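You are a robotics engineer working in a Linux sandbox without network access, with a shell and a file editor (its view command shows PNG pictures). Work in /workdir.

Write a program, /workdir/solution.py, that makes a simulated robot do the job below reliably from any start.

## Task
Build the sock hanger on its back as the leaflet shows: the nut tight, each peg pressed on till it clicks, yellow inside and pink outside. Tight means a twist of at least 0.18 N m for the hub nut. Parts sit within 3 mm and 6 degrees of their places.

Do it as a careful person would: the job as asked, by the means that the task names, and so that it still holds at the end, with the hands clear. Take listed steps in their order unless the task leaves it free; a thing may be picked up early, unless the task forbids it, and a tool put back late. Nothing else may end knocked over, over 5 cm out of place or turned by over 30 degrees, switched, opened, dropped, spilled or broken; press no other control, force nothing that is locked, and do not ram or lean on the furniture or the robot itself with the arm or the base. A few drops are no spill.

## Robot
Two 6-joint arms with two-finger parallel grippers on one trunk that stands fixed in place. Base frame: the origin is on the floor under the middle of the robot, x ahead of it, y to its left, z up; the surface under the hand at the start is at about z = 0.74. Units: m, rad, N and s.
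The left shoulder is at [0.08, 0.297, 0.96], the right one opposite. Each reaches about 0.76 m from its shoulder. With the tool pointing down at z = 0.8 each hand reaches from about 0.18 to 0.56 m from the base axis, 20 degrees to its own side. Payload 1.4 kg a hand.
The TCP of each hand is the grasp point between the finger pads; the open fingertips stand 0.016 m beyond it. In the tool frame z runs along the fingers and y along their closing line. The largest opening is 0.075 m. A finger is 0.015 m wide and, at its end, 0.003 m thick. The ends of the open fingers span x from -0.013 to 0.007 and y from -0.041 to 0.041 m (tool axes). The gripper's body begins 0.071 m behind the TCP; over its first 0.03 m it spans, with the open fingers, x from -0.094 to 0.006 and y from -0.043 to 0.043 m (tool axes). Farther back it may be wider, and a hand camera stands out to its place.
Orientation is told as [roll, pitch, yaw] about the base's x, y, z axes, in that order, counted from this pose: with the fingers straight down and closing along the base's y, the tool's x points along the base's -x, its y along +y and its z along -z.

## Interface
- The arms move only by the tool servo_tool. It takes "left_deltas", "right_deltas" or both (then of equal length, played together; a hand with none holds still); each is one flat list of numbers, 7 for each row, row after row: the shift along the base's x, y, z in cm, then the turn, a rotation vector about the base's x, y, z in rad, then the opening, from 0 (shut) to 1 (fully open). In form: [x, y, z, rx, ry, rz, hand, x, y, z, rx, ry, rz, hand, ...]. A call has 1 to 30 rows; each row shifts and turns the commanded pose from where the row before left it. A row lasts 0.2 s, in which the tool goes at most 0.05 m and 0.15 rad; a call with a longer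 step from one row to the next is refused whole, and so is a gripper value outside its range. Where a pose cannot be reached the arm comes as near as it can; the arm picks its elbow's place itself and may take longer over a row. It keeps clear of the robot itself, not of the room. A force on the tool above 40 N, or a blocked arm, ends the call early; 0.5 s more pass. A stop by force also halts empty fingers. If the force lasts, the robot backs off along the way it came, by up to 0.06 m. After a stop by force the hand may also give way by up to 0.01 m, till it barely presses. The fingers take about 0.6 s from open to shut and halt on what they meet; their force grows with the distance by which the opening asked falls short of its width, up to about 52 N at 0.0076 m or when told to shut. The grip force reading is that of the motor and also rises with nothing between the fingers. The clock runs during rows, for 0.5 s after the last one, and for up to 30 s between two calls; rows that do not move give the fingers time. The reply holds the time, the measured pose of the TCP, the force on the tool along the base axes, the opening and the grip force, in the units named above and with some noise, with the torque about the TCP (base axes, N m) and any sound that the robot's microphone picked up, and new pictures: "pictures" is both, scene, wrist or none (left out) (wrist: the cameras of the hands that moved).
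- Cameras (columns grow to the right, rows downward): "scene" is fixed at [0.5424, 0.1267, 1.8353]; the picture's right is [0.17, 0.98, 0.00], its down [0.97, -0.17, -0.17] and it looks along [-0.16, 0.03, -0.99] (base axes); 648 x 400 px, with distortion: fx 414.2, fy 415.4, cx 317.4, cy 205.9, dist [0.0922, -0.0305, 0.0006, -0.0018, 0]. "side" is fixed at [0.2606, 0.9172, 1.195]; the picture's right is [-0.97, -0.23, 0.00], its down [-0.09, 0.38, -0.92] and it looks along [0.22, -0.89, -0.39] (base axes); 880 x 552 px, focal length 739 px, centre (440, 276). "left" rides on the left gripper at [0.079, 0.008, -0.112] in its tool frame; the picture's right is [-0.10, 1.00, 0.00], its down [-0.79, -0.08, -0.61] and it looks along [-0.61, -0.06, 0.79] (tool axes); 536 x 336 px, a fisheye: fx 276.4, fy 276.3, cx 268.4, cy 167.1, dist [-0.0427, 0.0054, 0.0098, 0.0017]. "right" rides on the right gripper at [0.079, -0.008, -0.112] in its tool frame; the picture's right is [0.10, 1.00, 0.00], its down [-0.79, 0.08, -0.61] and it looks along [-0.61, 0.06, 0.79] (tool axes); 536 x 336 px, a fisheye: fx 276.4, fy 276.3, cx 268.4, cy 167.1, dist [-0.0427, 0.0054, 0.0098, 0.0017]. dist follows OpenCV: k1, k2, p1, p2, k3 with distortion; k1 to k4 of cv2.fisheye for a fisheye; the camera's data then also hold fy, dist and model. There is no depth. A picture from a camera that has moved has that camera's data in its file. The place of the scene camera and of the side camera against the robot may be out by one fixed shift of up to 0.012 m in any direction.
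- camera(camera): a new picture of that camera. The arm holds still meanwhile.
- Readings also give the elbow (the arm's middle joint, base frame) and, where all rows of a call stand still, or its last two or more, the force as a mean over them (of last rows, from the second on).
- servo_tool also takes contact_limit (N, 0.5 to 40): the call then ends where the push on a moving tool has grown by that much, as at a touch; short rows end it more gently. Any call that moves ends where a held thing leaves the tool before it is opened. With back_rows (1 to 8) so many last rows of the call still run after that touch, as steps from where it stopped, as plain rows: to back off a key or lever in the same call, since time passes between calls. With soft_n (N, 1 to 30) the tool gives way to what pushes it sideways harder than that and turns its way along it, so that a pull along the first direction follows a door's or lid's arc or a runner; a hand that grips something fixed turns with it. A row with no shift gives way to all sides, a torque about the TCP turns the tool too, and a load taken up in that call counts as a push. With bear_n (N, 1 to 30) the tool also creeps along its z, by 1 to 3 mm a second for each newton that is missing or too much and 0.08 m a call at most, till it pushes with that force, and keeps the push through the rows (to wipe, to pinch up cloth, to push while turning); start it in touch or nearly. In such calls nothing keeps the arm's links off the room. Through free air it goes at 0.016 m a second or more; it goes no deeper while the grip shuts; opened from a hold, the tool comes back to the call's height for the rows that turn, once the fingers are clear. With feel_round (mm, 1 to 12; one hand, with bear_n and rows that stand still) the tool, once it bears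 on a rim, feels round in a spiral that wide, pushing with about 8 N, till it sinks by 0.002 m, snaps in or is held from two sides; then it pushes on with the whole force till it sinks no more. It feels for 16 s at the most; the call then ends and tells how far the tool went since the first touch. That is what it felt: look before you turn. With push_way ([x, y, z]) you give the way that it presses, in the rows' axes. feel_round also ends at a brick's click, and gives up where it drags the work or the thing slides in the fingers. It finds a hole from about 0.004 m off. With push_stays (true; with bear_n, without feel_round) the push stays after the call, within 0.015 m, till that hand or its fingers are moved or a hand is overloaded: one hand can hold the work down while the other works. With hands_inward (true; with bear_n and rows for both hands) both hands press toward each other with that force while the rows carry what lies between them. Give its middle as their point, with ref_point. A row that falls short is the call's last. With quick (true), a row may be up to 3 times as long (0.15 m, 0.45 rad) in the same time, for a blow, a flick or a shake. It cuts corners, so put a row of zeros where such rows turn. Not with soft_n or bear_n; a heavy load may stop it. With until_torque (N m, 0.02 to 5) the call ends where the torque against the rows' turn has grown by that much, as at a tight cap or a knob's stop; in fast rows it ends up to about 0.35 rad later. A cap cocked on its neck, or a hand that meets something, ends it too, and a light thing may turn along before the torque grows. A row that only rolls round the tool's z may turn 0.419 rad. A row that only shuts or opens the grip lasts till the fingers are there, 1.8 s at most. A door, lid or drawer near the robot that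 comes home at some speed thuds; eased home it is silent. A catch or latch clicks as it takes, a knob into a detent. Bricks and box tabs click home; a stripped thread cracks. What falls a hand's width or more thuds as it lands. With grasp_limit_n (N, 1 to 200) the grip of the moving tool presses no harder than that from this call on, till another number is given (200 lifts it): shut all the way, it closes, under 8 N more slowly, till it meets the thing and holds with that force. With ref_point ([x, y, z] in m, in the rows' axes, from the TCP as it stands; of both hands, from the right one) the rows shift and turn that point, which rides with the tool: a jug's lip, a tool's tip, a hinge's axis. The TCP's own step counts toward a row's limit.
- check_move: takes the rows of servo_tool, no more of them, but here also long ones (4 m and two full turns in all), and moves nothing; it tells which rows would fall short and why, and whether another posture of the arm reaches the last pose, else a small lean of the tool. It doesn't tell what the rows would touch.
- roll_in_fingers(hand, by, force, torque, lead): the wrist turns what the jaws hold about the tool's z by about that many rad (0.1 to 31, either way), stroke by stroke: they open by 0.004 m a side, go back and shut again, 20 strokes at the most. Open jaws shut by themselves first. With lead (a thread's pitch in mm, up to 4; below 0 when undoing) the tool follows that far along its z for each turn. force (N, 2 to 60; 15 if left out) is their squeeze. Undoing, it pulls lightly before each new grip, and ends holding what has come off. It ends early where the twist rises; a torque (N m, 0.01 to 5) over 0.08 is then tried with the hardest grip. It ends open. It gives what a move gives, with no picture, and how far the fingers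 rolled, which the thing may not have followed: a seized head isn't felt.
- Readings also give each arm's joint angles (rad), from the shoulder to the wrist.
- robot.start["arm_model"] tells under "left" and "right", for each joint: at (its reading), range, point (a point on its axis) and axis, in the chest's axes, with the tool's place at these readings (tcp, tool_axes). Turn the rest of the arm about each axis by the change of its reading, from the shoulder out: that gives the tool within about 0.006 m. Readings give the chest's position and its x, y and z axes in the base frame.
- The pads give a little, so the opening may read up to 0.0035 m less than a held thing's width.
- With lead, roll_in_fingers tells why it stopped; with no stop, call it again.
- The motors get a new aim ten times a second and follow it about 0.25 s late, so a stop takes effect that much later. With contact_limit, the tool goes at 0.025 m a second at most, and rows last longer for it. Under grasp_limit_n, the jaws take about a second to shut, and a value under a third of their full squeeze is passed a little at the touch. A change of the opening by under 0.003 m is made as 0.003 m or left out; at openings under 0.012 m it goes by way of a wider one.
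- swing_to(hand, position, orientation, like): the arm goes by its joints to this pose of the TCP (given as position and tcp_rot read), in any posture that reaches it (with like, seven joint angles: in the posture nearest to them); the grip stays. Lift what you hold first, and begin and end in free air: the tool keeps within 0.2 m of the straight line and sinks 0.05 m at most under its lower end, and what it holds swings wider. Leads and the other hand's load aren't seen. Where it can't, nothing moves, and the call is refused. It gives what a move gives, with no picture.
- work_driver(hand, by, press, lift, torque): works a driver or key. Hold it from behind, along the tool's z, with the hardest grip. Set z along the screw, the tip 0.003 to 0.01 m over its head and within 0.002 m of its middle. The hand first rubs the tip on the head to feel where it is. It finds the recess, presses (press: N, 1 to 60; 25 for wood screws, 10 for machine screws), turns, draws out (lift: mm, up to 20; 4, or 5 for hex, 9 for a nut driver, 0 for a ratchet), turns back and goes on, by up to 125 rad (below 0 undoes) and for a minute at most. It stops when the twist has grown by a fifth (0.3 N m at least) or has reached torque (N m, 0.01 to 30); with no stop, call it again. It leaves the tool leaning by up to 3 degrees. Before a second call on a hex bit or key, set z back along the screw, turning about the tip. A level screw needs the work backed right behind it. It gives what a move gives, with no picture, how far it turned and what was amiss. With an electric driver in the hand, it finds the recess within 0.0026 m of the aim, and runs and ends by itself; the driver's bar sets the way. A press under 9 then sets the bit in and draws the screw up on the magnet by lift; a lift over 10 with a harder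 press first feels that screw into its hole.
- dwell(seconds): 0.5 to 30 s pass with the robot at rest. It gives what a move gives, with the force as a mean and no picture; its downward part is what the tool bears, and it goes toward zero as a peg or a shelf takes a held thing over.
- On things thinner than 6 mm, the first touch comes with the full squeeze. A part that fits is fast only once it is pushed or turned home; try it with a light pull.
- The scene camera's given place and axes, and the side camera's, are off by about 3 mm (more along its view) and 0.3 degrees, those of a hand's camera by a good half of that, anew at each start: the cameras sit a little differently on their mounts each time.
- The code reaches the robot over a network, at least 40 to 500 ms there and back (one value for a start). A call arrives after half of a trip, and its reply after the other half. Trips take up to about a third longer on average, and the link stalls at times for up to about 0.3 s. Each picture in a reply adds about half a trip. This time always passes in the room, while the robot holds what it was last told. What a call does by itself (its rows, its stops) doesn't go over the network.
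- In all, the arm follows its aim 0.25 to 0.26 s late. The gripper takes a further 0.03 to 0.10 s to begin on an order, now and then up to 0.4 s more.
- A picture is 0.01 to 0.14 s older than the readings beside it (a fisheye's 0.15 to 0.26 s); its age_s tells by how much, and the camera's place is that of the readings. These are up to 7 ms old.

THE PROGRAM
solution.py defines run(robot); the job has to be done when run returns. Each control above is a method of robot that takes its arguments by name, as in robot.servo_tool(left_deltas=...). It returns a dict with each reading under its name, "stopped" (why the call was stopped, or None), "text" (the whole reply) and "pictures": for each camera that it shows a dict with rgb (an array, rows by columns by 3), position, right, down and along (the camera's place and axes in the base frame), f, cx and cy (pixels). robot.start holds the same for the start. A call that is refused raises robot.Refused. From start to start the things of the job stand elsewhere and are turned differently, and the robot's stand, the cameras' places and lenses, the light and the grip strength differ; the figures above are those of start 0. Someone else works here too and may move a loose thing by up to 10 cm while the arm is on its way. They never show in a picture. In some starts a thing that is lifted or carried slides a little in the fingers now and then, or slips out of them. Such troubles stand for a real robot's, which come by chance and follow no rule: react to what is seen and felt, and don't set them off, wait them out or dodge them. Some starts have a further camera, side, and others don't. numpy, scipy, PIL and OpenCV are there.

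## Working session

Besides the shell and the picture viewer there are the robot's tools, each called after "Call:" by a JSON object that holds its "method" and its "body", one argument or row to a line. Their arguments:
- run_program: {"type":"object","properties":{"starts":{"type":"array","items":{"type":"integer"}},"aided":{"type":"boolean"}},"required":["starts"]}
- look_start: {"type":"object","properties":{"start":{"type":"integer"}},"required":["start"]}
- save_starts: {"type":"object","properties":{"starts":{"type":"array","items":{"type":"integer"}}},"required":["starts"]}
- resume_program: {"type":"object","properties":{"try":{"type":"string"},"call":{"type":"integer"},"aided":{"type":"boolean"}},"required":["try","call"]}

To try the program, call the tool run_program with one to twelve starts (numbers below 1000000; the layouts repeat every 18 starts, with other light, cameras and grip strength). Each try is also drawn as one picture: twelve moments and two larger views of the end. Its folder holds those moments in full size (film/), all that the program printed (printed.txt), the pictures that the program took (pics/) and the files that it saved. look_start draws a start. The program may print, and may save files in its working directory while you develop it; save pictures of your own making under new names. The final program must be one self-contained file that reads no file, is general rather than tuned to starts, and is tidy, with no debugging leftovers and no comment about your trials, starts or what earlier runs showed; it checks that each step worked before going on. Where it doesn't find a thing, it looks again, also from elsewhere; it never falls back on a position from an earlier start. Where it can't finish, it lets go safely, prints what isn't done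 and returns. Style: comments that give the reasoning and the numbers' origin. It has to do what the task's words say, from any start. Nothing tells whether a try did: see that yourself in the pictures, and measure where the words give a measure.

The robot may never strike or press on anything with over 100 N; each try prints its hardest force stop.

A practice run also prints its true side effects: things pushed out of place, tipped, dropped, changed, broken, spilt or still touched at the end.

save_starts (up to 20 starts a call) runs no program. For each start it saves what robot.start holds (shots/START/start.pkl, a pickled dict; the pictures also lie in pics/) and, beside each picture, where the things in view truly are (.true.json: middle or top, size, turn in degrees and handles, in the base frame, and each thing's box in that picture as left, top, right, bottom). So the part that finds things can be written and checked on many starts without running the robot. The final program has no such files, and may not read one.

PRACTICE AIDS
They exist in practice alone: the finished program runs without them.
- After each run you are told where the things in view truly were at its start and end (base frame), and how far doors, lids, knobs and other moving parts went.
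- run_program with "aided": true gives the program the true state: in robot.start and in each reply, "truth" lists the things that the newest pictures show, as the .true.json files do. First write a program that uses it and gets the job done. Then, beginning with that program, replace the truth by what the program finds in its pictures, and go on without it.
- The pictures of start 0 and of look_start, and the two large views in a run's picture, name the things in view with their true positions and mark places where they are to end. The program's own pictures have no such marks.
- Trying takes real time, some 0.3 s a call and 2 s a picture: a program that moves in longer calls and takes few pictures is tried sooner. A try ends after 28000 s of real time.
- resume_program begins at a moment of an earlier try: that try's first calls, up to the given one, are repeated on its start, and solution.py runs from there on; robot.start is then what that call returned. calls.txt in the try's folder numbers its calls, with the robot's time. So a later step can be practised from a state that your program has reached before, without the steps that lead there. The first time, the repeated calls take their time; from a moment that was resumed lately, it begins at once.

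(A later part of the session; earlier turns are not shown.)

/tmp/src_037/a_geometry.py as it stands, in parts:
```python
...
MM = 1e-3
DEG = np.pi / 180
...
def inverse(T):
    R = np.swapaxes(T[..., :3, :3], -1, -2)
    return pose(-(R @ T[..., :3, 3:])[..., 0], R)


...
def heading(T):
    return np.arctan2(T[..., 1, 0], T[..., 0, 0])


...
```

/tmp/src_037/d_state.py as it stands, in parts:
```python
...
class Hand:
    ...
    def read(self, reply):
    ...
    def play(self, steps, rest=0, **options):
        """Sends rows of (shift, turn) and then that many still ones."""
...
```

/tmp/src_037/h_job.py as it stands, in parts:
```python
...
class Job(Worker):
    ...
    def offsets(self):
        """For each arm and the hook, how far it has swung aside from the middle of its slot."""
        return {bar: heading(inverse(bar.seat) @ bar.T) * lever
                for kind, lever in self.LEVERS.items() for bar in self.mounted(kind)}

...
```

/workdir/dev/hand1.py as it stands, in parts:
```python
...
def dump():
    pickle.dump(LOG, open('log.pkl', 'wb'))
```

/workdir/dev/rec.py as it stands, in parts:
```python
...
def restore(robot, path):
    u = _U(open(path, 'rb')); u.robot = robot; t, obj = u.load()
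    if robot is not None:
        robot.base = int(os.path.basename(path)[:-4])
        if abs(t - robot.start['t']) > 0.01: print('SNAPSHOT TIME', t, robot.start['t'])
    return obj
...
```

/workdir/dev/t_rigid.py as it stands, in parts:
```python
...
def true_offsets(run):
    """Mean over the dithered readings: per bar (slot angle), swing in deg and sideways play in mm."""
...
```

Call:
{"method": "run_program", "body": {
  "starts": [151,152,153,154,155,156,157,158,159,160,161,162],
  "aided": true
}}

```text
start 151: the program ran to its end; ended at 1037 s after 594 calls; force stops 0; side effects: none; picture: runs/039_start151/film.png
truly, at the start (base frame, m): hanger hub middle [0.541, -0.127, 0.766], turned 98.0 degrees; hanger arm middle [0.361, 0.134, 0.759], turned -171.0 degrees; hanger arm middle [0.424, 0.075, 0.759], turned 0.0 degrees; hanger arm middle [0.335, -0.117, 0.759], turned 96.0 degrees; hanger arm middle [0.424, -0.325, 0.759], turned 0.0 degrees; hanger hook middle [0.555, -0.345, 0.755], turned -90.0 degrees; clamp disc middle [0.555, 0.115, 0.753], turned -90.0 degrees; hub nut middle [0.549, 0.193, 0.754], turned 135.0 degrees; yellow hanger peg middle [0.42, 0.185, 0.78], turned -90.0 degrees; yellow hanger peg middle [0.48, 0.245, 0.78], turned -90.0 degrees; yellow hanger peg middle [0.42, -0.385, 0.78], turned -90.0 degrees; yellow hanger peg middle [0.48, -0.445, 0.78], turned -90.0 degrees; pink hanger peg middle [0.48, 0.185, 0.78], turned -90.0 degrees; pink hanger peg middle [0.42, 0.245, 0.78], turned -90.0 degrees; pink hanger peg middle [0.48, -0.385, 0.78], turned -90.0 degrees; pink hanger peg middle [0.42, -0.445, 0.78], turned -90.0 degrees
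truly, at the end (base frame, m): hanger hub middle [0.463, -0.137, 0.767], turned 90.0 degrees; hanger arm middle [0.399, -0.202, 0.759], turned -134.0 degrees; hanger arm middle [0.526, -0.07, 0.759], turned 47.0 degrees; hanger arm middle [0.396, -0.073, 0.759], turned 137.0 degrees; hanger arm middle [0.528, -0.2, 0.759], turned -43.0 degrees; hanger hook middle [0.391, -0.137, 0.755], turned -179.0 degrees; clamp disc middle [0.463, -0.136, 0.769], turned -111.0 degrees; hub nut middle [0.463, -0.137, 0.783], turned -4.0 degrees; yellow hanger peg middle [0.42, 0.185, 0.78], turned -90.0 degrees; yellow hanger peg middle [0.48, 0.245, 0.78], turned -90.0 degrees; yellow hanger peg middle [0.42, -0.385, 0.78], turned -90.0 degrees; yellow hanger peg middle [0.48, -0.445, 0.78], turned -90.0 degrees; pink hanger peg middle [0.48, 0.185, 0.78], turned -90.0 degrees; pink hanger peg middle [0.42, 0.245, 0.78], turned -90.0 degrees; pink hanger peg middle [0.48, -0.385, 0.78], turned -90.0 degrees; pink hanger peg middle [0.42, -0.445, 0.78], turned -90.0 degrees

start 152: the program ran to its end; ended at 1148 s after 628 calls; force stops 0; side effects: none; picture: runs/039_start152/film.png
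truly, at the start (base frame, m): hanger hub middle [0.469, -0.157, 0.766], turned -92.0 degrees; hanger arm middle [0.347, 0.087, 0.759], turned -176.0 degrees; hanger arm middle [0.424, 0.125, 0.759], turned 0.0 degrees; hanger arm middle [0.424, -0.225, 0.759], turned 0.0 degrees; hanger arm middle [0.339, -0.117, 0.759], turned -86.0 degrees; hanger hook middle [0.555, -0.295, 0.755], turned -90.0 degrees; clamp disc middle [0.555, 0.165, 0.753], turned -90.0 degrees; hub nut middle [0.443, 0.367, 0.75], turned -17.0 degrees; yellow hanger peg middle [0.42, 0.235, 0.78], turned -90.0 degrees; yellow hanger peg middle [0.48, 0.295, 0.78], turned -90.0 degrees; yellow hanger peg middle [0.42, -0.335, 0.78], turned -90.0 degrees; yellow hanger peg middle [0.48, -0.395, 0.78], turned -90.0 degrees; pink hanger peg middle [0.48, 0.235, 0.78], turned -90.0 degrees; pink hanger peg middle [0.42, 0.295, 0.78], turned -90.0 degrees; pink hanger peg middle [0.48, -0.335, 0.78], turned -90.0 degrees; pink hanger peg middle [0.42, -0.395, 0.78], turned -90.0 degrees
truly, at the end (base frame, m): hanger hub middle [0.471, -0.053, 0.767], turned -97.0 degrees; hanger arm middle [0.414, 0.018, 0.759], turned 129.0 degrees; hanger arm middle [0.542, 0.003, 0.759], turned 38.0 degrees; hanger arm middle [0.527, -0.125, 0.759], turned -52.0 degrees; hanger arm middle [0.399, -0.11, 0.759], turned -142.0 degrees; hanger hook middle [0.541, -0.062, 0.755], turned -8.0 degrees; clamp disc middle [0.471, -0.052, 0.769], turned -139.0 degrees; hub nut middle [0.471, -0.053, 0.783], turned 118.0 degrees; yellow hanger peg middle [0.421, 0.235, 0.78], turned -90.0 degrees; yellow hanger peg middle [0.481, 0.295, 0.78], turned -90.0 degrees; yellow hanger peg middle [0.42, -0.335, 0.78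], turned -90.0 degrees; yellow hanger peg middle [0.48, -0.395, 0.78], turned -90.0 degrees; pink hanger peg middle [0.481, 0.235, 0.78], turned -90.0 degrees; pink hanger peg middle [0.421, 0.295, 0.78], turned -90.0 degrees; pink hanger peg middle [0.48, -0.335, 0.78], turned -90.0 degrees; pink hanger peg middle [0.42, -0.395, 0.78], turned -90.0 degrees
Trying again, since the fingers shut to 0 mm on the white arm.

start 153: the program ran to its end; ended at 1389 s after 620 calls; force stops 0; side effects: none; picture: runs/039_start153/film.png
truly, at the start (base frame, m): hanger hub middle [0.429, 0.088, 0.766], turned 2.0 degrees; hanger arm middle [0.225, -0.01, 0.759], turned -123.0 degrees; hanger arm middle [0.324, 0.175, 0.759], turned 0.0 degrees; hanger arm middle [0.271, -0.166, 0.759], turned -5.0 degrees; hanger arm middle [0.307, -0.246, 0.759], turned -178.0 degrees; hanger hook middle [0.455, -0.245, 0.755], turned -90.0 degrees; clamp disc middle [0.452, 0.239, 0.753], turned -178.0 degrees; hub nut middle [0.261, 0.303, 0.754], turned -2.0 degrees; yellow hanger peg middle [0.32, 0.285, 0.78], turned -90.0 degrees; yellow hanger peg middle [0.38, 0.345, 0.78], turned -90.0 degrees; yellow hanger peg middle [0.32, -0.285, 0.78], turned -90.0 degrees; yellow hanger peg middle [0.38, -0.345, 0.78], turned -90.0 degrees; pink hanger peg middle [0.38, 0.285, 0.78], turned -90.0 degrees; pink hanger peg middle [0.32, 0.345, 0.78], turned -90.0 degrees; pink hanger peg middle [0.38, -0.285, 0.78], turned -90.0 degrees; pink hanger peg middle [0.32, -0.345, 0.78], turned -90.0 degrees
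truly, at the end (base frame, m): hanger hub middle [0.378, -0.027, 0.767], turned -9.0 degrees; hanger arm middle [0.452, 0.027, 0.759], turned 36.0 degrees; hanger arm middle [0.304, -0.08, 0.759], turned -144.0 degrees; hanger arm middle [0.324, 0.047, 0.759], turned 126.0 degrees; hanger arm middle [0.431, -0.101, 0.759], turned -54.0 degrees; hanger hook middle [0.389, 0.044, 0.755], turned 81.0 degrees; clamp disc middle [0.378, -0.027, 0.769], turned 122.0 degrees; hub nut middle [0.378, -0.027, 0.783], turned -174.0 degrees; yellow hanger peg middle [0.32, 0.285, 0.78], turned -90.0 degrees; yellow hanger peg middle [0.38, 0.345, 0.78], turned -90.0 degrees; yellow hanger peg middle [0.32, -0.285, 0.78], turned -90.0 degrees; yellow hanger peg middle [0.38, -0.345, 0.78], turned -90.0 degrees; pink hanger peg middle [0.38, 0.285, 0.78], turned -90.0 degrees; pink hanger peg middle [0.32, 0.345, 0.78], turned -90.0 degrees; pink hanger peg middle [0.38, -0.285, 0.78], turned -90.0 degrees; pink hanger peg middle [0.32, -0.345, 0.78], turned -90.0 degrees
Trying again, since the right arm falls short.

start 154: the program ran to its end; ended at 1236 s after 596 calls; force stops 0; side effects: none; picture: runs/039_start154/film.png
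truly, at the start (base frame, m): hanger hub middle [0.308, 0.081, 0.766], turned -13.0 degrees; hanger arm middle [0.374, 0.275, 0.759], turned 0.0 degrees; hanger arm middle [0.374, 0.225, 0.759], turned 0.0 degrees; hanger arm middle [0.298, -0.105, 0.759], turned -172.0 degrees; hanger arm middle [0.454, -0.097, 0.759], turned 31.0 degrees; hanger hook middle [0.532, -0.213, 0.755], turned -175.0 degrees; clamp disc middle [0.505, 0.265, 0.753], turned -90.0 degrees; hub nut middle [0.47, 0.466, 0.751], turned -120.0 degrees; yellow hanger peg middle [0.37, 0.335, 0.78], turned -90.0 degrees; yellow hanger peg middle [0.43, 0.395, 0.78], turned -90.0 degrees; yellow hanger peg middle [0.37, -0.235, 0.78], turned -90.0 degrees; yellow hanger peg middle [0.43, -0.295, 0.78], turned -90.0 degrees; pink hanger peg middle [0.43, 0.335, 0.78], turned -90.0 degrees; pink hanger peg middle [0.37, 0.395, 0.78], turned -90.0 degrees; pink hanger peg middle [0.43, -0.235, 0.78], turned -90.0 degrees; pink hanger peg middle [0.37, -0.295, 0.78], turned -90.0 degrees
truly, at the end (base frame, m): hanger hub middle [0.416, 0.041, 0.767], turned 77.0 degrees; hanger arm middle [0.492, 0.092, 0.759], turned 34.0 degrees; hanger arm middle [0.467, -0.034, 0.759], turned -55.0 degrees; hanger arm middle [0.339, -0.008, 0.759], turned -147.0 degrees; hanger arm middle [0.367, 0.119, 0.759], turned 122.0 degrees; hanger hook middle [0.346, 0.058, 0.755], turned 166.0 degrees; clamp disc middle [0.415, 0.042, 0.769], turned -145.0 degrees; hub nut middle [0.416, 0.041, 0.783], turned -76.0 degrees; yellow hanger peg middle [0.37, 0.335, 0.78], turned -90.0 degrees; yellow hanger peg middle [0.43, 0.395, 0.78], turned -90.0 degrees; yellow hanger peg middle [0.37, -0.235, 0.78], turned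 -90.0 degrees; yellow hanger peg middle [0.43, -0.295, 0.78], turned -90.0 degrees; pink hanger peg middle [0.43, 0.335, 0.78], turned -90.0 degrees; pink hanger peg middle [0.37, 0.395, 0.78], turned -90.0 degrees; pink hanger peg middle [0.43, -0.235, 0.78], turned -90.0 degrees; pink hanger peg middle [0.37, -0.295, 0.78], turned -90.0 degrees

start 155: the program ran to its end; ended at 1314 s after 680 calls; force stops 0; side effects: none; picture: runs/039_start155/film.png
truly, at the start (base frame, m): hanger hub middle [0.441, 0.055, 0.766], turned 122.0 degrees; hanger arm middle [0.274, 0.105, 0.759], turned -128.0 degrees; hanger arm middle [0.374, 0.225, 0.759], turned 0.0 degrees; hanger arm middle [0.282, -0.195, 0.759], turned -50.0 degrees; hanger arm middle [0.282, -0.023, 0.759], turned 140.0 degrees; hanger hook middle [0.508, -0.143, 0.755], turned -88.0 degrees; clamp disc middle [0.505, 0.265, 0.753], turned -90.0 degrees; hub nut middle [0.309, 0.374, 0.754], turned 102.0 degrees; yellow hanger peg middle [0.37, 0.335, 0.78], turned -90.0 degrees; yellow hanger peg middle [0.43, 0.395, 0.78], turned -90.0 degrees; yellow hanger peg middle [0.37, -0.235, 0.78], turned -90.0 degrees; yellow hanger peg middle [0.43, -0.295, 0.78], turned -90.0 degrees; pink hanger peg middle [0.43, 0.335, 0.78], turned -90.0 degrees; pink hanger peg middle [0.37, 0.395, 0.78], turned -90.0 degrees; pink hanger peg middle [0.43, -0.235, 0.78], turned -90.0 degrees; pink hanger peg middle [0.37, -0.295, 0.78], turned -90.0 degrees
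truly, at the end (base frame, m): hanger hub middle [0.426, -0.03, 0.767], turned 173.0 degrees; hanger arm middle [0.497, 0.027, 0.759], turned 38.0 degrees; hanger arm middle [0.354, -0.086, 0.759], turned -142.0 degrees; hanger arm middle [0.368, 0.042, 0.759], turned 129.0 degrees; hanger arm middle [0.481, -0.101, 0.759], turned -52.0 degrees; hanger hook middle [0.418, -0.101, 0.755], turned -96.0 degrees; clamp disc middle [0.425, -0.03, 0.769], turned -150.0 degrees; hub nut middle [0.426, -0.03, 0.783], turned -75.0 degrees; yellow hanger peg middle [0.37, 0.335, 0.78], turned -90.0 degrees; yellow hanger peg middle [0.43, 0.395, 0.78], turned -90.0 degrees; yellow hanger peg middle [0.37, -0.235, 0.78], turned -90.0 degrees; yellow hanger peg middle [0.43, -0.295, 0.78], turned -90.0 degrees; pink hanger peg middle [0.43, 0.335, 0.78], turned -90.0 degrees; pink hanger peg middle [0.37, 0.395, 0.78], turned -90.0 degrees; pink hanger peg middle [0.43, -0.235, 0.78], turned -90.0 degrees; pink hanger peg middle [0.37, -0.295, 0.78], turned -90.0 degrees
Trying again, since the hanger is not clearly seen.
Trying again, since the red nut is not clearly seen in the fingers.

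start 156: the program ran to its end; ended at 1276 s after 660 calls; force stops 0; side effects: none; picture: runs/039_start156/film.png
truly, at the start (base frame, m): hanger hub middle [0.504, 0.146, 0.766], turned -170.0 degrees; hanger arm middle [0.424, 0.275, 0.759], turned 0.0 degrees; hanger arm middle [0.424, 0.225, 0.759], turned 0.0 degrees; hanger arm middle [0.33, 0.124, 0.759], turned 27.0 degrees; hanger arm middle [0.427, -0.177, 0.759], turned -22.0 degrees; hanger hook middle [0.555, -0.195, 0.755], turned -90.0 degrees; clamp disc middle [0.555, 0.265, 0.753], turned -90.0 degrees; hub nut middle [0.49, 0.469, 0.75], turned 93.0 degrees; yellow hanger peg middle [0.42, 0.335, 0.78], turned -90.0 degrees; yellow hanger peg middle [0.48, 0.395, 0.78], turned -90.0 degrees; yellow hanger peg middle [0.42, -0.235, 0.78], turned -90.0 degrees; yellow hanger peg middle [0.48, -0.295, 0.78], turned -90.0 degrees; pink hanger peg middle [0.48, 0.335, 0.78], turned -90.0 degrees; pink hanger peg middle [0.42, 0.395, 0.78], turned -90.0 degrees; pink hanger peg middle [0.48, -0.235, 0.78], turned -90.0 degrees; pink hanger peg middle [0.42, -0.295, 0.78], turned -90.0 degrees
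truly, at the end (base frame, m): hanger hub middle [0.453, -0.022, 0.767], turned 173.0 degrees; hanger arm middle [0.525, 0.034, 0.759], turned 37.0 degrees; hanger arm middle [0.381, -0.078, 0.759], turned -142.0 degrees; hanger arm middle [0.508, -0.095, 0.759], turned -53.0 degrees; hanger arm middle [0.397, 0.05, 0.759], turned 128.0 degrees; hanger hook middle [0.444, -0.093, 0.755], turned -97.0 degrees; clamp disc middle [0.454, -0.022, 0.769], turned -148.0 degrees; hub nut middle [0.453, -0.022, 0.783], turned 149.0 degrees; yellow hanger peg middle [0.42, 0.335, 0.78], turned -90.0 degrees; yellow hanger peg middle [0.48, 0.395, 0.78], turned -90.0 degrees; yellow hanger peg middle [0.42, -0.235, 0.78], turned -90.0 degrees; yellow hanger peg middle [0.48, -0.295, 0.78], turned -90.0 degrees; pink hanger peg middle [0.48, 0.335, 0.78], turned -90.0 degrees; pink hanger peg middle [0.42, 0.395, 0.78], turned -90.0 degrees; pink hanger peg middle [0.48, -0.235, 0.78], turned -90.0 degrees; pink hanger peg middle [0.42, -0.295, 0.78], turned -90.0 degrees

start 157: the program ran to its end; ended at 1165 s after 613 calls; force stops 0; side effects: none; picture: runs/039_start157/film.png
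truly, at the start (base frame, m): hanger hub middle [0.377, -0.159, 0.766], turned -108.0 degrees; hanger arm middle [0.227, 0.133, 0.759], turned -160.0 degrees; hanger arm middle [0.324, 0.075, 0.759], turned 0.0 degrees; hanger arm middle [0.291, -0.34, 0.759], turned -168.0 degrees; hanger arm middle [0.235, -0.124, 0.759], turned 166.0 degrees; hanger hook middle [0.455, -0.345, 0.755], turned -90.0 degrees; clamp disc middle [0.455, 0.115, 0.753], turned -90.0 degrees; hub nut middle [0.48, 0.298, 0.754], turned 81.0 degrees; yellow hanger peg middle [0.32, 0.185, 0.78], turned -90.0 degrees; yellow hanger peg middle [0.38, 0.245, 0.78], turned -90.0 degrees; yellow hanger peg middle [0.32, -0.385, 0.78], turned -90.0 degrees; yellow hanger peg middle [0.38, -0.445, 0.78], turned -90.0 degrees; pink hanger peg middle [0.38, 0.185, 0.78], turned -90.0 degrees; pink hanger peg middle [0.32, 0.245, 0.78], turned -90.0 degrees; pink hanger peg middle [0.38, -0.385, 0.78], turned -90.0 degrees; pink hanger peg middle [0.32, -0.445, 0.78], turned -90.0 degrees
truly, at the end (base frame, m): hanger hub middle [0.352, -0.079, 0.767], turned -10.0 degrees; hanger arm middle [0.299, -0.004, 0.759], turned 125.0 degrees; hanger arm middle [0.427, -0.027, 0.759], turned 35.0 degrees; hanger arm middle [0.278, -0.132, 0.759], turned -144.0 degrees; hanger arm middle [0.404, -0.154, 0.759], turned -55.0 degrees; hanger hook middle [0.364, -0.009, 0.755], turned 80.0 degrees; clamp disc middle [0.352, -0.079, 0.769], turned -118.0 degrees; hub nut middle [0.352, -0.079, 0.783], turned 106.0 degrees; yellow hanger peg middle [0.32, 0.185, 0.78], turned -89.0 degrees; yellow hanger peg middle [0.38, 0.245, 0.78], turned -90.0 degrees; yellow hanger peg middle [0.32, -0.385,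 0.78], turned -90.0 degrees; yellow hanger peg middle [0.38, -0.445, 0.78], turned -90.0 degrees; pink hanger peg middle [0.38, 0.185, 0.78], turned -90.0 degrees; pink hanger peg middle [0.32, 0.245, 0.78], turned -90.0 degrees; pink hanger peg middle [0.38, -0.385, 0.78], turned -90.0 degrees; pink hanger peg middle [0.32, -0.445, 0.78], turned -90.0 degrees
Trying again, since the hanger is not clearly seen.

start 158: the program ran to its end; ended at 1120 s after 555 calls; force stops 0; side effects: none; picture: runs/039_start158/film.png
truly, at the start (base frame, m): hanger hub middle [0.369, -0.054, 0.766], turned -176.0 degrees; hanger arm middle [0.374, 0.175, 0.759], turned 0.0 degrees; hanger arm middle [0.374, 0.125, 0.759], turned 0.0 degrees; hanger arm middle [0.452, -0.2, 0.759], turned 19.0 degrees; hanger arm middle [0.347, -0.279, 0.759], turned -4.0 degrees; hanger hook middle [0.505, -0.295, 0.755], turned -90.0 degrees; clamp disc middle [0.505, 0.165, 0.753], turned -90.0 degrees; hub nut middle [0.515, 0.252, 0.754], turned -170.0 degrees; yellow hanger peg middle [0.37, 0.235, 0.78], turned -90.0 degrees; yellow hanger peg middle [0.43, 0.295, 0.78], turned -90.0 degrees; yellow hanger peg middle [0.37, -0.335, 0.78], turned -90.0 degrees; yellow hanger peg middle [0.43, -0.395, 0.78], turned -90.0 degrees; pink hanger peg middle [0.43, 0.235, 0.78], turned -90.0 degrees; pink hanger peg middle [0.37, 0.295, 0.78], turned -90.0 degrees; pink hanger peg middle [0.43, -0.335, 0.78], turned -90.0 degrees; pink hanger peg middle [0.37, -0.395, 0.78], turned -90.0 degrees
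truly, at the end (base frame, m): hanger hub middle [0.394, -0.044, 0.767], turned -33.0 degrees; hanger arm middle [0.305, -0.064, 0.759], turned -167.0 degrees; hanger arm middle [0.483, -0.024, 0.759], turned 12.0 degrees; hanger arm middle [0.414, -0.133, 0.759], turned -78.0 degrees; hanger arm middle [0.374, 0.045, 0.759], turned 102.0 degrees; hanger hook middle [0.432, 0.017, 0.755], turned 58.0 degrees; clamp disc middle [0.394, -0.044, 0.769], turned 21.0 degrees; hub nut middle [0.394, -0.044, 0.783], turned -55.0 degrees; yellow hanger peg middle [0.37, 0.235, 0.78], turned -90.0 degrees; yellow hanger peg middle [0.43, 0.295, 0.78], turned -90.0 degrees; yellow hanger peg middle [0.37, -0.335, 0.78], turned -90.0 degrees; yellow hanger peg middle [0.43, -0.395, 0.78], turned -90.0 degrees; pink hanger peg middle [0.43, 0.235, 0.78], turned -90.0 degrees; pink hanger peg middle [0.37, 0.295, 0.78], turned -90.0 degrees; pink hanger peg middle [0.43, -0.335, 0.78], turned -90.0 degrees; pink hanger peg middle [0.37, -0.395, 0.78], turned -90.0 degrees

start 159: the program ran to its end; ended at 1093 s after 606 calls; force stops 0; side effects: none; picture: runs/039_start159/film.png
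truly, at the start (base frame, m): hanger hub middle [0.378, 0.023, 0.766], turned -179.0 degrees; hanger arm middle [0.374, 0.275, 0.759], turned 0.0 degrees; hanger arm middle [0.374, 0.225, 0.759], turned 0.0 degrees; hanger arm middle [0.27, 0.006, 0.758], turned 124.0 degrees; hanger arm middle [0.301, -0.159, 0.759], turned 177.0 degrees; hanger hook middle [0.505, -0.195, 0.755], turned -90.0 degrees; clamp disc middle [0.507, 0.29, 0.753], turned 97.0 degrees; hub nut middle [0.307, 0.423, 0.754], turned -54.0 degrees; yellow hanger peg middle [0.37, 0.335, 0.78], turned -90.0 degrees; yellow hanger peg middle [0.43, 0.395, 0.78], turned -90.0 degrees; yellow hanger peg middle [0.37, -0.235, 0.78], turned -90.0 degrees; yellow hanger peg middle [0.43, -0.295, 0.78], turned -90.0 degrees; pink hanger peg middle [0.43, 0.335, 0.78], turned -90.0 degrees; pink hanger peg middle [0.37, 0.395, 0.78], turned -90.0 degrees; pink hanger peg middle [0.43, -0.235, 0.78], turned -90.0 degrees; pink hanger peg middle [0.37, -0.295, 0.78], turned -90.0 degrees
truly, at the end (base frame, m): hanger hub middle [0.394, 0.044, 0.767], turned 177.0 degrees; hanger arm middle [0.461, 0.106, 0.759], turned 43.0 degrees; hanger arm middle [0.455, -0.023, 0.759], turned -48.0 degrees; hanger arm middle [0.331, 0.111, 0.759], turned 134.0 degrees; hanger arm middle [0.326, -0.017, 0.759], turned -138.0 degrees; hanger hook middle [0.391, -0.028, 0.755], turned -92.0 degrees; clamp disc middle [0.394, 0.044, 0.769], turned 65.0 degrees; hub nut middle [0.394, 0.044, 0.783], turned -20.0 degrees; yellow hanger peg middle [0.37, 0.335, 0.78], turned -90.0 degrees; yellow hanger peg middle [0.43, 0.395, 0.78], turned -90.0 degrees; yellow hanger peg middle [0.37, -0.235, 0.78], turned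 -90.0 degrees; yellow hanger peg middle [0.43, -0.295, 0.78], turned -90.0 degrees; pink hanger peg middle [0.43, 0.335, 0.78], turned -90.0 degrees; pink hanger peg middle [0.37, 0.395, 0.78], turned -90.0 degrees; pink hanger peg middle [0.43, -0.235, 0.78], turned -90.0 degrees; pink hanger peg middle [0.37, -0.295, 0.78], turned -90.0 degrees

start 160: the program ran to its end; ended at 1042 s after 576 calls; force stops 0; side effects: none; picture: runs/039_start160/film.png
truly, at the start (base frame, m): hanger hub middle [0.248, 0.007, 0.766], turned 154.0 degrees; hanger arm middle [0.311, 0.273, 0.759], turned 0.0 degrees; hanger arm middle [0.311, 0.223, 0.759], turned 0.0 degrees; hanger arm middle [0.233, 0.119, 0.759], turned -28.0 degrees; hanger arm middle [0.308, -0.177, 0.759], turned 0.0 degrees; hanger hook middle [0.439, -0.198, 0.755], turned -90.0 degrees; clamp disc middle [0.442, 0.262, 0.753], turned -90.0 degrees; hub nut middle [0.446, 0.399, 0.754], turned -111.0 degrees; yellow hanger peg middle [0.307, 0.333, 0.78], turned -90.0 degrees; yellow hanger peg middle [0.368, 0.392, 0.78], turned -90.0 degrees; yellow hanger peg middle [0.304, -0.237, 0.78], turned -90.0 degrees; yellow hanger peg middle [0.363, -0.298, 0.78], turned -90.0 degrees; pink hanger peg middle [0.367, 0.332, 0.78], turned -90.0 degrees; pink hanger peg middle [0.308, 0.393, 0.78], turned -90.0 degrees; pink hanger peg middle [0.364, -0.238, 0.78], turned -90.0 degrees; pink hanger peg middle [0.303, -0.297, 0.78], turned -90.0 degrees
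truly, at the end (base frame, m): hanger hub middle [0.329, 0.005, 0.767], turned -96.0 degrees; hanger arm middle [0.4, 0.063, 0.759], turned 39.0 degrees; hanger arm middle [0.259, -0.053, 0.759], turned -140.0 degrees; hanger arm middle [0.388, -0.066, 0.759], turned -51.0 degrees; hanger arm middle [0.271, 0.075, 0.759], turned 131.0 degrees; hanger hook middle [0.401, -0.002, 0.755], turned -6.0 degrees; clamp disc middle [0.33, 0.005, 0.769], turned -136.0 degrees; hub nut middle [0.329, 0.005, 0.783], turned 69.0 degrees; yellow hanger peg middle [0.307, 0.333, 0.78], turned -90.0 degrees; yellow hanger peg middle [0.368, 0.392, 0.78], turned -90.0 degrees; yellow hanger peg middle [0.304, -0.237, 0.78], turned -90.0 degrees; yellow hanger peg middle [0.363, -0.298, 0.78], turned -90.0 degrees; pink hanger peg middle [0.367, 0.332, 0.78], turned -90.0 degrees; pink hanger peg middle [0.308, 0.393, 0.78], turned -90.0 degrees; pink hanger peg middle [0.364, -0.238, 0.78], turned -90.0 degrees; pink hanger peg middle [0.303, -0.297, 0.78], turned -90.0 degrees

start 161: the program ran to its end; ended at 1056 s after 546 calls; force stops 0; side effects: none; picture: runs/039_start161/film.png
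truly, at the start (base frame, m): hanger hub middle [0.467, -0.106, 0.766], turned 15.0 degrees; hanger arm middle [0.406, 0.172, 0.759], turned 1.0 degrees; hanger arm middle [0.407, 0.122, 0.759], turned 1.0 degrees; hanger arm middle [0.385, -0.186, 0.759], turned -4.0 degrees; hanger arm middle [0.342, -0.288, 0.759], turned -7.0 degrees; hanger hook middle [0.543, -0.296, 0.755], turned -89.0 degrees; clamp disc middle [0.537, 0.163, 0.753], turned -89.0 degrees; hub nut middle [0.512, 0.313, 0.754], turned -127.0 degrees; yellow hanger peg middle [0.401, 0.232, 0.78], turned -89.0 degrees; yellow hanger peg middle [0.46, 0.292, 0.78], turned -89.0 degrees; yellow hanger peg middle [0.409, -0.338, 0.78], turned -89.0 degrees; yellow hanger peg middle [0.47, -0.398, 0.78], turned -89.0 degrees; pink hanger peg middle [0.461, 0.232, 0.78], turned -89.0 degrees; pink hanger peg middle [0.4, 0.292, 0.78], turned -89.0 degrees; pink hanger peg middle [0.469, -0.338, 0.78], turned -89.0 degrees; pink hanger peg middle [0.41, -0.398, 0.78], turned -89.0 degrees
truly, at the end (base frame, m): hanger hub middle [0.437, -0.026, 0.767], turned -9.0 degrees; hanger arm middle [0.365, -0.081, 0.759], turned -143.0 degrees; hanger arm middle [0.511, 0.027, 0.759], turned 36.0 degrees; hanger arm middle [0.383, 0.047, 0.759], turned 126.0 degrees; hanger arm middle [0.492, -0.1, 0.759], turned -53.0 degrees; hanger hook middle [0.448, 0.044, 0.755], turned 81.0 degrees; clamp disc middle [0.438, -0.027, 0.769], turned -130.0 degrees; hub nut middle [0.437, -0.026, 0.783], turned 62.0 degrees; yellow hanger peg middle [0.401, 0.232, 0.78], turned -89.0 degrees; yellow hanger peg middle [0.46, 0.293, 0.78], turned -89.0 degrees; yellow hanger peg middle [0.409, -0.338, 0.78],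 turned -89.0 degrees; yellow hanger peg middle [0.47, -0.397, 0.78], turned -89.0 degrees; pink hanger peg middle [0.461, 0.233, 0.78], turned -89.0 degrees; pink hanger peg middle [0.4, 0.292, 0.78], turned -89.0 degrees; pink hanger peg middle [0.469, -0.337, 0.78], turned -89.0 degrees; pink hanger peg middle [0.41, -0.398, 0.78], turned -89.0 degrees

start 162: the program ran to its end; ended at 1231 s after 586 calls; force stops 0; side effects: none; picture: runs/039_start162/film.png
truly, at the start (base frame, m): hanger hub middle [0.435, 0.118, 0.766], turned -95.0 degrees; hanger arm middle [0.343, 0.228, 0.759], turned 167.0 degrees; hanger arm middle [0.424, 0.275, 0.759], turned 0.0 degrees; hanger arm middle [0.402, -0.036, 0.759], turned 103.0 degrees; hanger arm middle [0.424, -0.125, 0.759], turned 0.0 degrees; hanger hook middle [0.556, -0.16, 0.755], turned 73.0 degrees; clamp disc middle [0.647, 0.386, 0.746], turned -11.0 degrees; hub nut middle [0.544, 0.386, 0.754], turned -84.0 degrees; yellow hanger peg middle [0.42, 0.385, 0.78], turned -90.0 degrees; yellow hanger peg middle [0.48, 0.445, 0.78], turned -90.0 degrees; yellow hanger peg middle [0.42, -0.185, 0.78], turned -90.0 degrees; yellow hanger peg middle [0.48, -0.245, 0.78], turned -90.0 degrees; pink hanger peg middle [0.48, 0.385, 0.78], turned -90.0 degrees; pink hanger peg middle [0.42, 0.445, 0.78], turned -90.0 degrees; pink hanger peg middle [0.48, -0.185, 0.78], turned -90.0 degrees; pink hanger peg middle [0.42, -0.245, 0.78], turned -90.0 degrees
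truly, at the end (base frame, m): hanger hub middle [0.453, 0.016, 0.767], turned -99.0 degrees; hanger arm middle [0.379, -0.038, 0.759], turned -144.0 degrees; hanger arm middle [0.525, 0.071, 0.759], turned 37.0 degrees; hanger arm middle [0.398, 0.089, 0.759], turned 127.0 degrees; hanger arm middle [0.507, -0.057, 0.759], turned -53.0 degrees; hanger hook middle [0.523, 0.006, 0.755], turned -7.0 degrees; clamp disc middle [0.453, 0.015, 0.769], turned -80.0 degrees; hub nut middle [0.453, 0.016, 0.783], turned 102.0 degrees; yellow hanger peg middle [0.421, 0.385, 0.78], turned -90.0 degrees; yellow hanger peg middle [0.481, 0.445, 0.78], turned -90.0 degrees; yellow hanger peg middle [0.42, -0.185, 0.78], turned -90.0 degrees; yellow hanger peg middle [0.48, -0.245, 0.78], turned -90.0 degrees; pink hanger peg middle [0.481, 0.385, 0.78], turned -90.0 degrees; pink hanger peg middle [0.421, 0.445, 0.78], turned -90.0 degrees; pink hanger peg middle [0.48, -0.185, 0.78], turned -90.0 degrees; pink hanger peg middle [0.42, -0.245, 0.78], turned -90.0 degrees
```

```bash
cd /workdir/dev; cat > z.py <<'EOF'
from t_rigid import *
import re
np.set_printoptions(precision=1, suppress=True, linewidth=200, sign=' ', floatmode='fixed')
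runs = ['038_start150'] + [f'039_start{k}' for k in range(151, 163)]
out = {}
for run in runs:
    tr = true_offsets(run); lines = open(f'/workdir/runs/{run}/trace.txt').read().splitlines()
    marks = {re.search(r'MARK (.*?) \[', l)[1]: int(l.split()[0][1:]) for l in lines if 'MARK' in l}
    est = {}
    for name, n in marks.items():
        job = restore(None, f'/workdir/runs/{run}/snap/{n}.pkl')
        d = {round(heading(b.seat) / DEG) % 360: inverse(b.seat) @ b.T for b in job.offsets()}
        est[name] = np.array([[heading(d[s]) / DEG, d[s][1, 3] / MM] for s in (45, 135, 225, 315, 0)])
    T = np.array([tr[s][0] for s in (45, 135, 225, 315, 0)]); swing, play = T[:, 0], T[:, 1] - np.array([64.2] * 4 + [44.9]) * T[:, 0] * DEG
    L = np.array([124.3] * 4 + [66.2]) * DEG
    true = swing * L + play
    print(run[-3:], 'n', tr[45][1], 'TRUE', true, f'cm {true[:4].mean():5.2f} play {play[:4].mean():5.2f}', *[f'| {k} {est[k][:, 0] * L + est[k][:, 1]} cm {(est[k][:4, 0] * L[:4] + est[k][:4, 1]).mean():5.2f}' for k in ('round 1', 'viewed')], f'play {est["viewed"][:4, 1].mean():.2f}')
    out[run] = dict(true=true, swing=swing, play=play, est=est, marks=marks)
pickle.dump(out, open('/tmp/rigid.pkl', 'wb'))
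EOF
python z.py; cd ../runs; for k in 151 154 159 160; do grep -E "MARK|straighten|push" 039_start$k/trace.txt | cut -c1-130; done
```

```text
150 n 21 TRUE [ 0.8  1.4  0.2 -0.1  2.6] cm  0.54 play  0.13 | round 1 [ 0.2  0.2 -0.9 -0.7  0.8] cm -0.33 | viewed [ 0.5  1.4  0.0 -0.6  2.1] cm  0.34 play 0.18
151 n 15 TRUE [ 1.3  1.8  2.8  2.5 -0.0] cm  2.09 play -0.23 | round 1 [ 0.6  1.2  0.7  0.4 -2.4] cm  0.73 | viewed [ 2.9  2.9  2.9  3.1  0.8] cm  2.93 play -0.06
152 n 20 TRUE [ 0.1  2.2  0.5 -1.3 -0.9] cm  0.38 play -0.00 | round 1 [ 0.5  1.0  0.6 -1.1 -1.1] cm  0.25 | viewed [ 0.7  3.0  1.5 -1.3 -0.7] cm  0.98 play 0.12
153 n 18 TRUE [-0.6 -0.1  0.3  0.2  0.4] cm -0.04 play  0.02 | round 1 [-1.0 -0.1 -1.1 -1.0 -1.3] cm -0.79 | viewed [-0.3  0.8  0.6  0.1  0.1] cm  0.30 play 0.05
154 n 21 TRUE [ 0.6  5.3  3.6 -1.4 -1.6] cm  2.00 play -0.22 | round 1 [ 0.3  2.4  1.0 -2.6 -3.6] cm  0.25 | viewed [ 1.7  6.3  4.1 -1.4 -1.4] cm  2.69 play -0.04
155 n 19 TRUE [-1.2  0.5  2.1  0.4  0.9] cm  0.44 play  0.04 | round 1 [-1.0 -0.8 -0.1  0.6  0.3] cm -0.31 | viewed [-1.6 -0.2  1.2  0.1  0.9] cm -0.15 play -0.10
156 n 19 TRUE [-1.8 -0.3 -0.1 -0.6  0.1] cm -0.70 play  0.18 | round 1 [-0.7 -0.5 -1.5 -0.6 -0.2] cm -0.81 | viewed [-1.5 -0.6 -0.4 -0.6  0.5] cm -0.80 play 0.11
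157 n 19 TRUE [ 1.6  1.1  0.3  0.8  0.9] cm  0.94 play  0.13 | round 1 [ 0.1 -0.8 -1.6 -0.8 -1.2] cm -0.78 | viewed [ 0.9  0.3 -0.9 -0.2  0.1] cm  0.02 play 0.01
158 n 21 TRUE [ 0.1 -0.2  0.2  0.5  1.2] cm  0.14 play  0.16 | round 1 [-0.3 -0.3 -0.5 -0.3  0.0] cm -0.35 | viewed [-0.0  0.9  0.5  0.2  0.9] cm  0.40 play 0.18
159 n 18 TRUE [-0.1  1.8  2.9 -0.3  1.0] cm  1.05 play -0.01 | round 1 [ 0.2  1.7  1.7 -0.6  0.2] cm  0.75 | viewed [ 0.5  2.2  2.7 -0.5  1.2] cm  1.19 play 0.07
160 n 19 TRUE [-0.0  2.8  1.1  0.8 -0.0] cm  1.18 play  0.04 | round 1 [-0.3  1.6 -0.4 -0.9 -1.9] cm  0.02 | viewed [ 0.4  3.0  1.1  0.2 -0.3] cm  1.16 play 0.00
161 n 21 TRUE [ 0.2  2.6  1.8 -0.5  0.3] cm  1.02 play  0.14 | round 1 [-0.6  1.4  1.3 -0.7 -1.9] cm  0.37 | viewed [-0.3  2.4  1.4 -1.0 -0.4] cm  0.61 play 0.12
162 n 21 TRUE [ 2.0  0.9 -0.1  0.8  1.5] cm  0.90 play  0.02 | round 1 [ 0.7  0.5 -0.2  0.6 -0.1] cm  0.40 | viewed [ 2.1  1.5  0.6  1.4  1.8] cm  1.39 play 0.03
[271 t466] MARK nut on [-0.23  0.51  2.65 -1.01  0.64] hub 179.74
[403 t736] MARK down [ 1.14  0.75  5.78 -5.43  3.97] hub 178.88
[412 t756] MARK eased [ 2.55  1.6   7.85 -4.4   5.33] hub -179.48
[422 t774] MARK gauged [ 1.84  1.64  6.69 -4.84  3.5 ] hub -178.54
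[428 t782]   push right side 1.0 past 2.90 asked 18.49 got 18.70 x 112 dir -1 then past 2.54
[432 t786] straighten white arm 1.8 -> 0.9
[439 t796]   push right side 1.0 past 3.32 asked 19.34 got 19.80 x 78 dir 1 then past 3.58
[443 t800] straighten white arm 1.6 -> 1.2
[450 t810]   push right side 1.0 past 2.27 asked 17.24 got 16.80 x 112 dir -1 then past 1.78
[454 t815] straighten white arm 6.6 -> -2.0
[460 t824]   push right side -1.0 past 2.60 asked 17.89 got 18.00 x 105 dir 1 then past 2.81
[464 t828] straighten white arm -4.9 -> 1.3
[470 t836]   push right side 1.0 past 2.19 asked 16.37 got 16.50 x 69 dir -1 then past 1.57
[474 t840] straighten teal hook 3.6 -> -2.5
[478 t849] MARK round 0 [ 0.44  0.85 -2.16  1.21 -2.72] hub -178.26
[487 t866]   push left side -1.0 past 2.56 asked 17.82 got 18.00 x 114 dir -1 then past 2.51
[491 t870] straighten white arm -2.2 -> 0.3
[498 t886]   push right side -1.0 past 2.98 asked 17.95 got 17.70 x 73 dir -1 then past 2.92
[502 t890] straighten teal hook -2.8 -> -1.9
[506 t899] MARK round 1 [ 0.35  1.05  0.67  1.11 -1.96] hub -178.28
[532 t944] MARK tight [1.26 2.67 2.21 1.32 0.51] hub -177.17
[567 t1002] MARK viewed [2.59 3.3  3.27 2.8  1.09] hub -172.47
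[572 t1018] MARK dither [2.4  3.24 3.14 2.7  1.02] hub -172.43
[267 t549] MARK nut on [1.66 1.11 1.2  1.81 1.71] hub -179.65
[402 t857] MARK down [ 1.53  7.03 -3.29  6.13  1.96] hub 175.10
[413 t882] MARK eased [ 2.49  8.95 -2.27  8.17  3.31] hub 178.25
[424 t902] MARK gauged [ 1.32  6.59 -3.69  5.47  2.16] hub 179.79
[435 t926]   push right side 1.0 past 2.85 asked 18.40 got 18.60 x 110 dir -1 then past 1.78
[439 t932] straighten white arm 1.3 -> 0.3
[449 t954]   push left side 1.0 past 2.21 asked 17.12 got 17.00 x 110 dir 1 then past 1.38
[453 t959] straighten white arm 6.5 -> -0.2
[462 t978]   push right side -1.0 past 2.69 asked 18.08 got 18.10 x 114 dir -1 then past 3.15
[466 t984] straighten white arm -3.7 -> 0.3
[473 t1000]   push left side 1.0 past 2.55 asked 17.80 got 18.10 x 112 dir -1 then past 2.56
[477 t1006] straighten white arm 5.4 -> -0.6
[484 t1017]   push left side 1.0 past 2.62 asked 17.25 got 17.00 x 66 dir -1 then past 2.16
[488 t1022] straighten teal hook 2.0 -> -2.2
[492 t1031] MARK round 0 [-0.22 -0.3  -0.26 -1.13 -2.3 ] hub -179.89
[503 t1055]   push right side -1.0 past 1.67 asked 15.35 got 16.20 x 71 dir 1 then past 2.35
[507 t1061] straighten teal hook -2.3 -> -3.5
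[513 t1082] MARK round 1 [ 2.46  1.18 -0.07 -2.5  -3.73] hub 179.79
[533 t1122] MARK tight [ 5.11  2.97 -0.46 -2.15 -2.78] hub 179.40
[568 t1193] MARK viewed [ 6.42  4.4   1.42 -1.31 -1.66] hub 178.32
[574 t1209] MARK dither [ 6.47  4.44  1.44 -1.27 -1.68] hub 178.31
[259 t463] MARK nut on [-0.41  0.61  1.66  0.05  0.43] hub -89.79
[402 t752] MARK down [7.17 7.77 7.92 7.47 4.84] hub -94.17
[414 t776] MARK eased [10.28 13.2  11.98  7.67  6.58] hub -91.51
[424 t793] MARK gauged [7.06 7.67 6.66 7.83 4.4 ] hub -89.24
[432 t811]   push right side 1.0 past 1.91 asked 16.53 got 16.70 x 110 dir -1 then past 1.95
[436 t816] straighten white arm 7.1 -> -0.3
[444 t833]   push left side 1.0 past 2.59 asked 17.88 got 17.80 x 110 dir 1 then past 2.21
[448 t838] straighten white arm 7.6 -> -1.5
[456 t849]   push left side 1.0 past 2.72 asked 18.13 got 17.80 x 112 dir -1 then past 2.25
[460 t853] straighten white arm 6.5 -> -1.5
[467 t869]   push right side 1.0 past 1.88 asked 16.45 got 16.50 x 114 dir -1 then past 1.44
[471 t873] straighten white arm 7.4 -> 0.1
[477 t882]   push right side 1.0 past 1.59 asked 15.17 got 15.40 x 69 dir -1 then past 0.78
[481 t886] straighten teal hook 4.0 -> 0.9
[485 t898] MARK round 0 [-1.41 -2.72 -1.54 -0.07  0.63] hub -88.54
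[493 t909]   push right side -1.0 past 2.29 asked 17.29 got 17.00 x 110 dir -1 then past 1.35
[497 t914] straighten white arm -1.4 -> 0.2
[504 t931]   push left side -1.0 past 2.87 asked 18.45 got 18.10 x 110 dir 1 then past 2.71
[508 t935] straighten white arm -2.8 -> 1.0
[514 t945]   push left side -1.0 past 2.52 asked 17.73 got 17.80 x 112 dir -1 then past 2.97
[518 t949] straighten white arm -1.7 -> 1.2
[522 t958] MARK round 1 [ 0.02  1.34  1.8  -0.4   0.5 ] hub -88.42
[540 t993] MARK tight [ 1.21  2.53  3.87 -0.52  1.84] hub -88.60
[575 t1056] MARK viewed [ 0.21  1.73  2.82 -0.28  1.48] hub -83.52
[584 t1073] MARK dither [ 0.26  1.77  2.87 -0.27  1.51] hub -83.52
[222 t409] MARK nut on [0.94 0.26 0.9  2.41 0.73] hub -0.80
[362 t684] MARK down [5.77 5.92 5.69 6.4  3.66] hub -3.13
[373 t706] MARK eased [7.05 7.32 6.45 7.41 3.87] hub 0.79
[383 t723] MARK gauged [7.32 6.72 6.66 6.08 4.11] hub 1.41
[391 t739]   push right side 1.0 past 2.92 asked 18.53 got 19.10 x 110 dir -1 then past 3.22
[396 t744] straighten white arm 7.3 -> -0.4
[404 t760]   push left side 1.0 past 2.95 asked 18.59 got 19.10 x 112 dir 1 then past 2.22
[408 t764] straighten white arm 6.6 -> -0.4
[416 t780]   push right side 1.0 past 2.13 asked 16.95 got 16.80 x 112 dir 1 then past 1.19
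[420 t784] straighten white arm 6.5 -> 1.2
[428 t800]   push left side 1.0 past 2.62 asked 17.94 got 17.40 x 110 dir -1 then past 3.07
[432 t804] straighten white arm 5.8 -> -1.7
[439 t820]   push right side 1.0 past 2.37 asked 16.75 got 16.50 x 64 dir 1 then past 2.67
[443 t824] straighten teal hook 3.6 -> -1.2
[447 t833] MARK round 0 [-1.49 -1.46 -0.33 -2.42 -1.42] hub 2.12
[454 t841]   push right side -1.0 past 1.64 asked 15.98 got 15.90 x 110 dir -1 then past 2.03
[458 t846] straighten white arm -1.5 -> -0.3
[466 t861]   push left side -1.0 past 2.52 asked 17.74 got 17.70 x 112 dir 1 then past 2.30
[470 t865] straighten white arm -1.5 -> -0.5
[476 t875]   push left side -1.0 past 2.08 asked 16.86 got 16.50 x 110 dir -1 then past 1.84
[481 t880] straighten white arm -2.5 -> 1.6
[488 t896]   push right side -1.0 past 3.00 asked 18.01 got 17.70 x 64 dir 1 then past 2.89
[492 t901] straighten teal hook -1.6 -> -1.6
[496 t909] MARK round 1 [-0.23 -0.5  -0.71  1.72 -1.69] hub 2.32
[514 t951] MARK tight [ 0.41 -0.11  0.1   2.88 -0.68] hub 2.37
[549 t1010] MARK viewed [ 1.2   0.09  0.29  3.06 -0.13] hub 3.36
[554 t1024] MARK dither [ 1.16  0.05  0.27  3.04 -0.15] hub 3.38
```

```bash
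cd /workdir; ls; ls runs | tail -30; wc -l src/*; cat dev/build.py; diff -r src /tmp/src_037 && echo same
```

```text
__pycache__
dev
pics
runs
shots
solution.py
src
start0
v
036_start163
036_start164
036_start165
036_start166
036_start167
037_start168
037_start169
037_start170
037_start171
037_start172
037_start173
037_start174
037_start175
037_start176
037_start177
037_start178
037_start179
038_start150
039_start151
039_start152
039_start153
039_start154
039_start155
039_start156
039_start157
039_start158
039_start159
039_start160
039_start161
039_start162
   167 src/a_geometry.py
   184 src/b_models.py
   265 src/c_vision.py
   227 src/d_state.py
   441 src/e_world.py
   216 src/f_plan.py
   235 src/g_skills.py
   544 src/h_job.py
  2279 total
"""build.py [extra files...]: joins src/*.py (and dev extras) into solution.py"""
import sys, glob
files = sorted(glob.glob('/workdir/src/[a-z]_*.py')) + sys.argv[1:]
open('/workdir/solution.py', 'w').write(''.join(open(f).read() for f in files))
same
```

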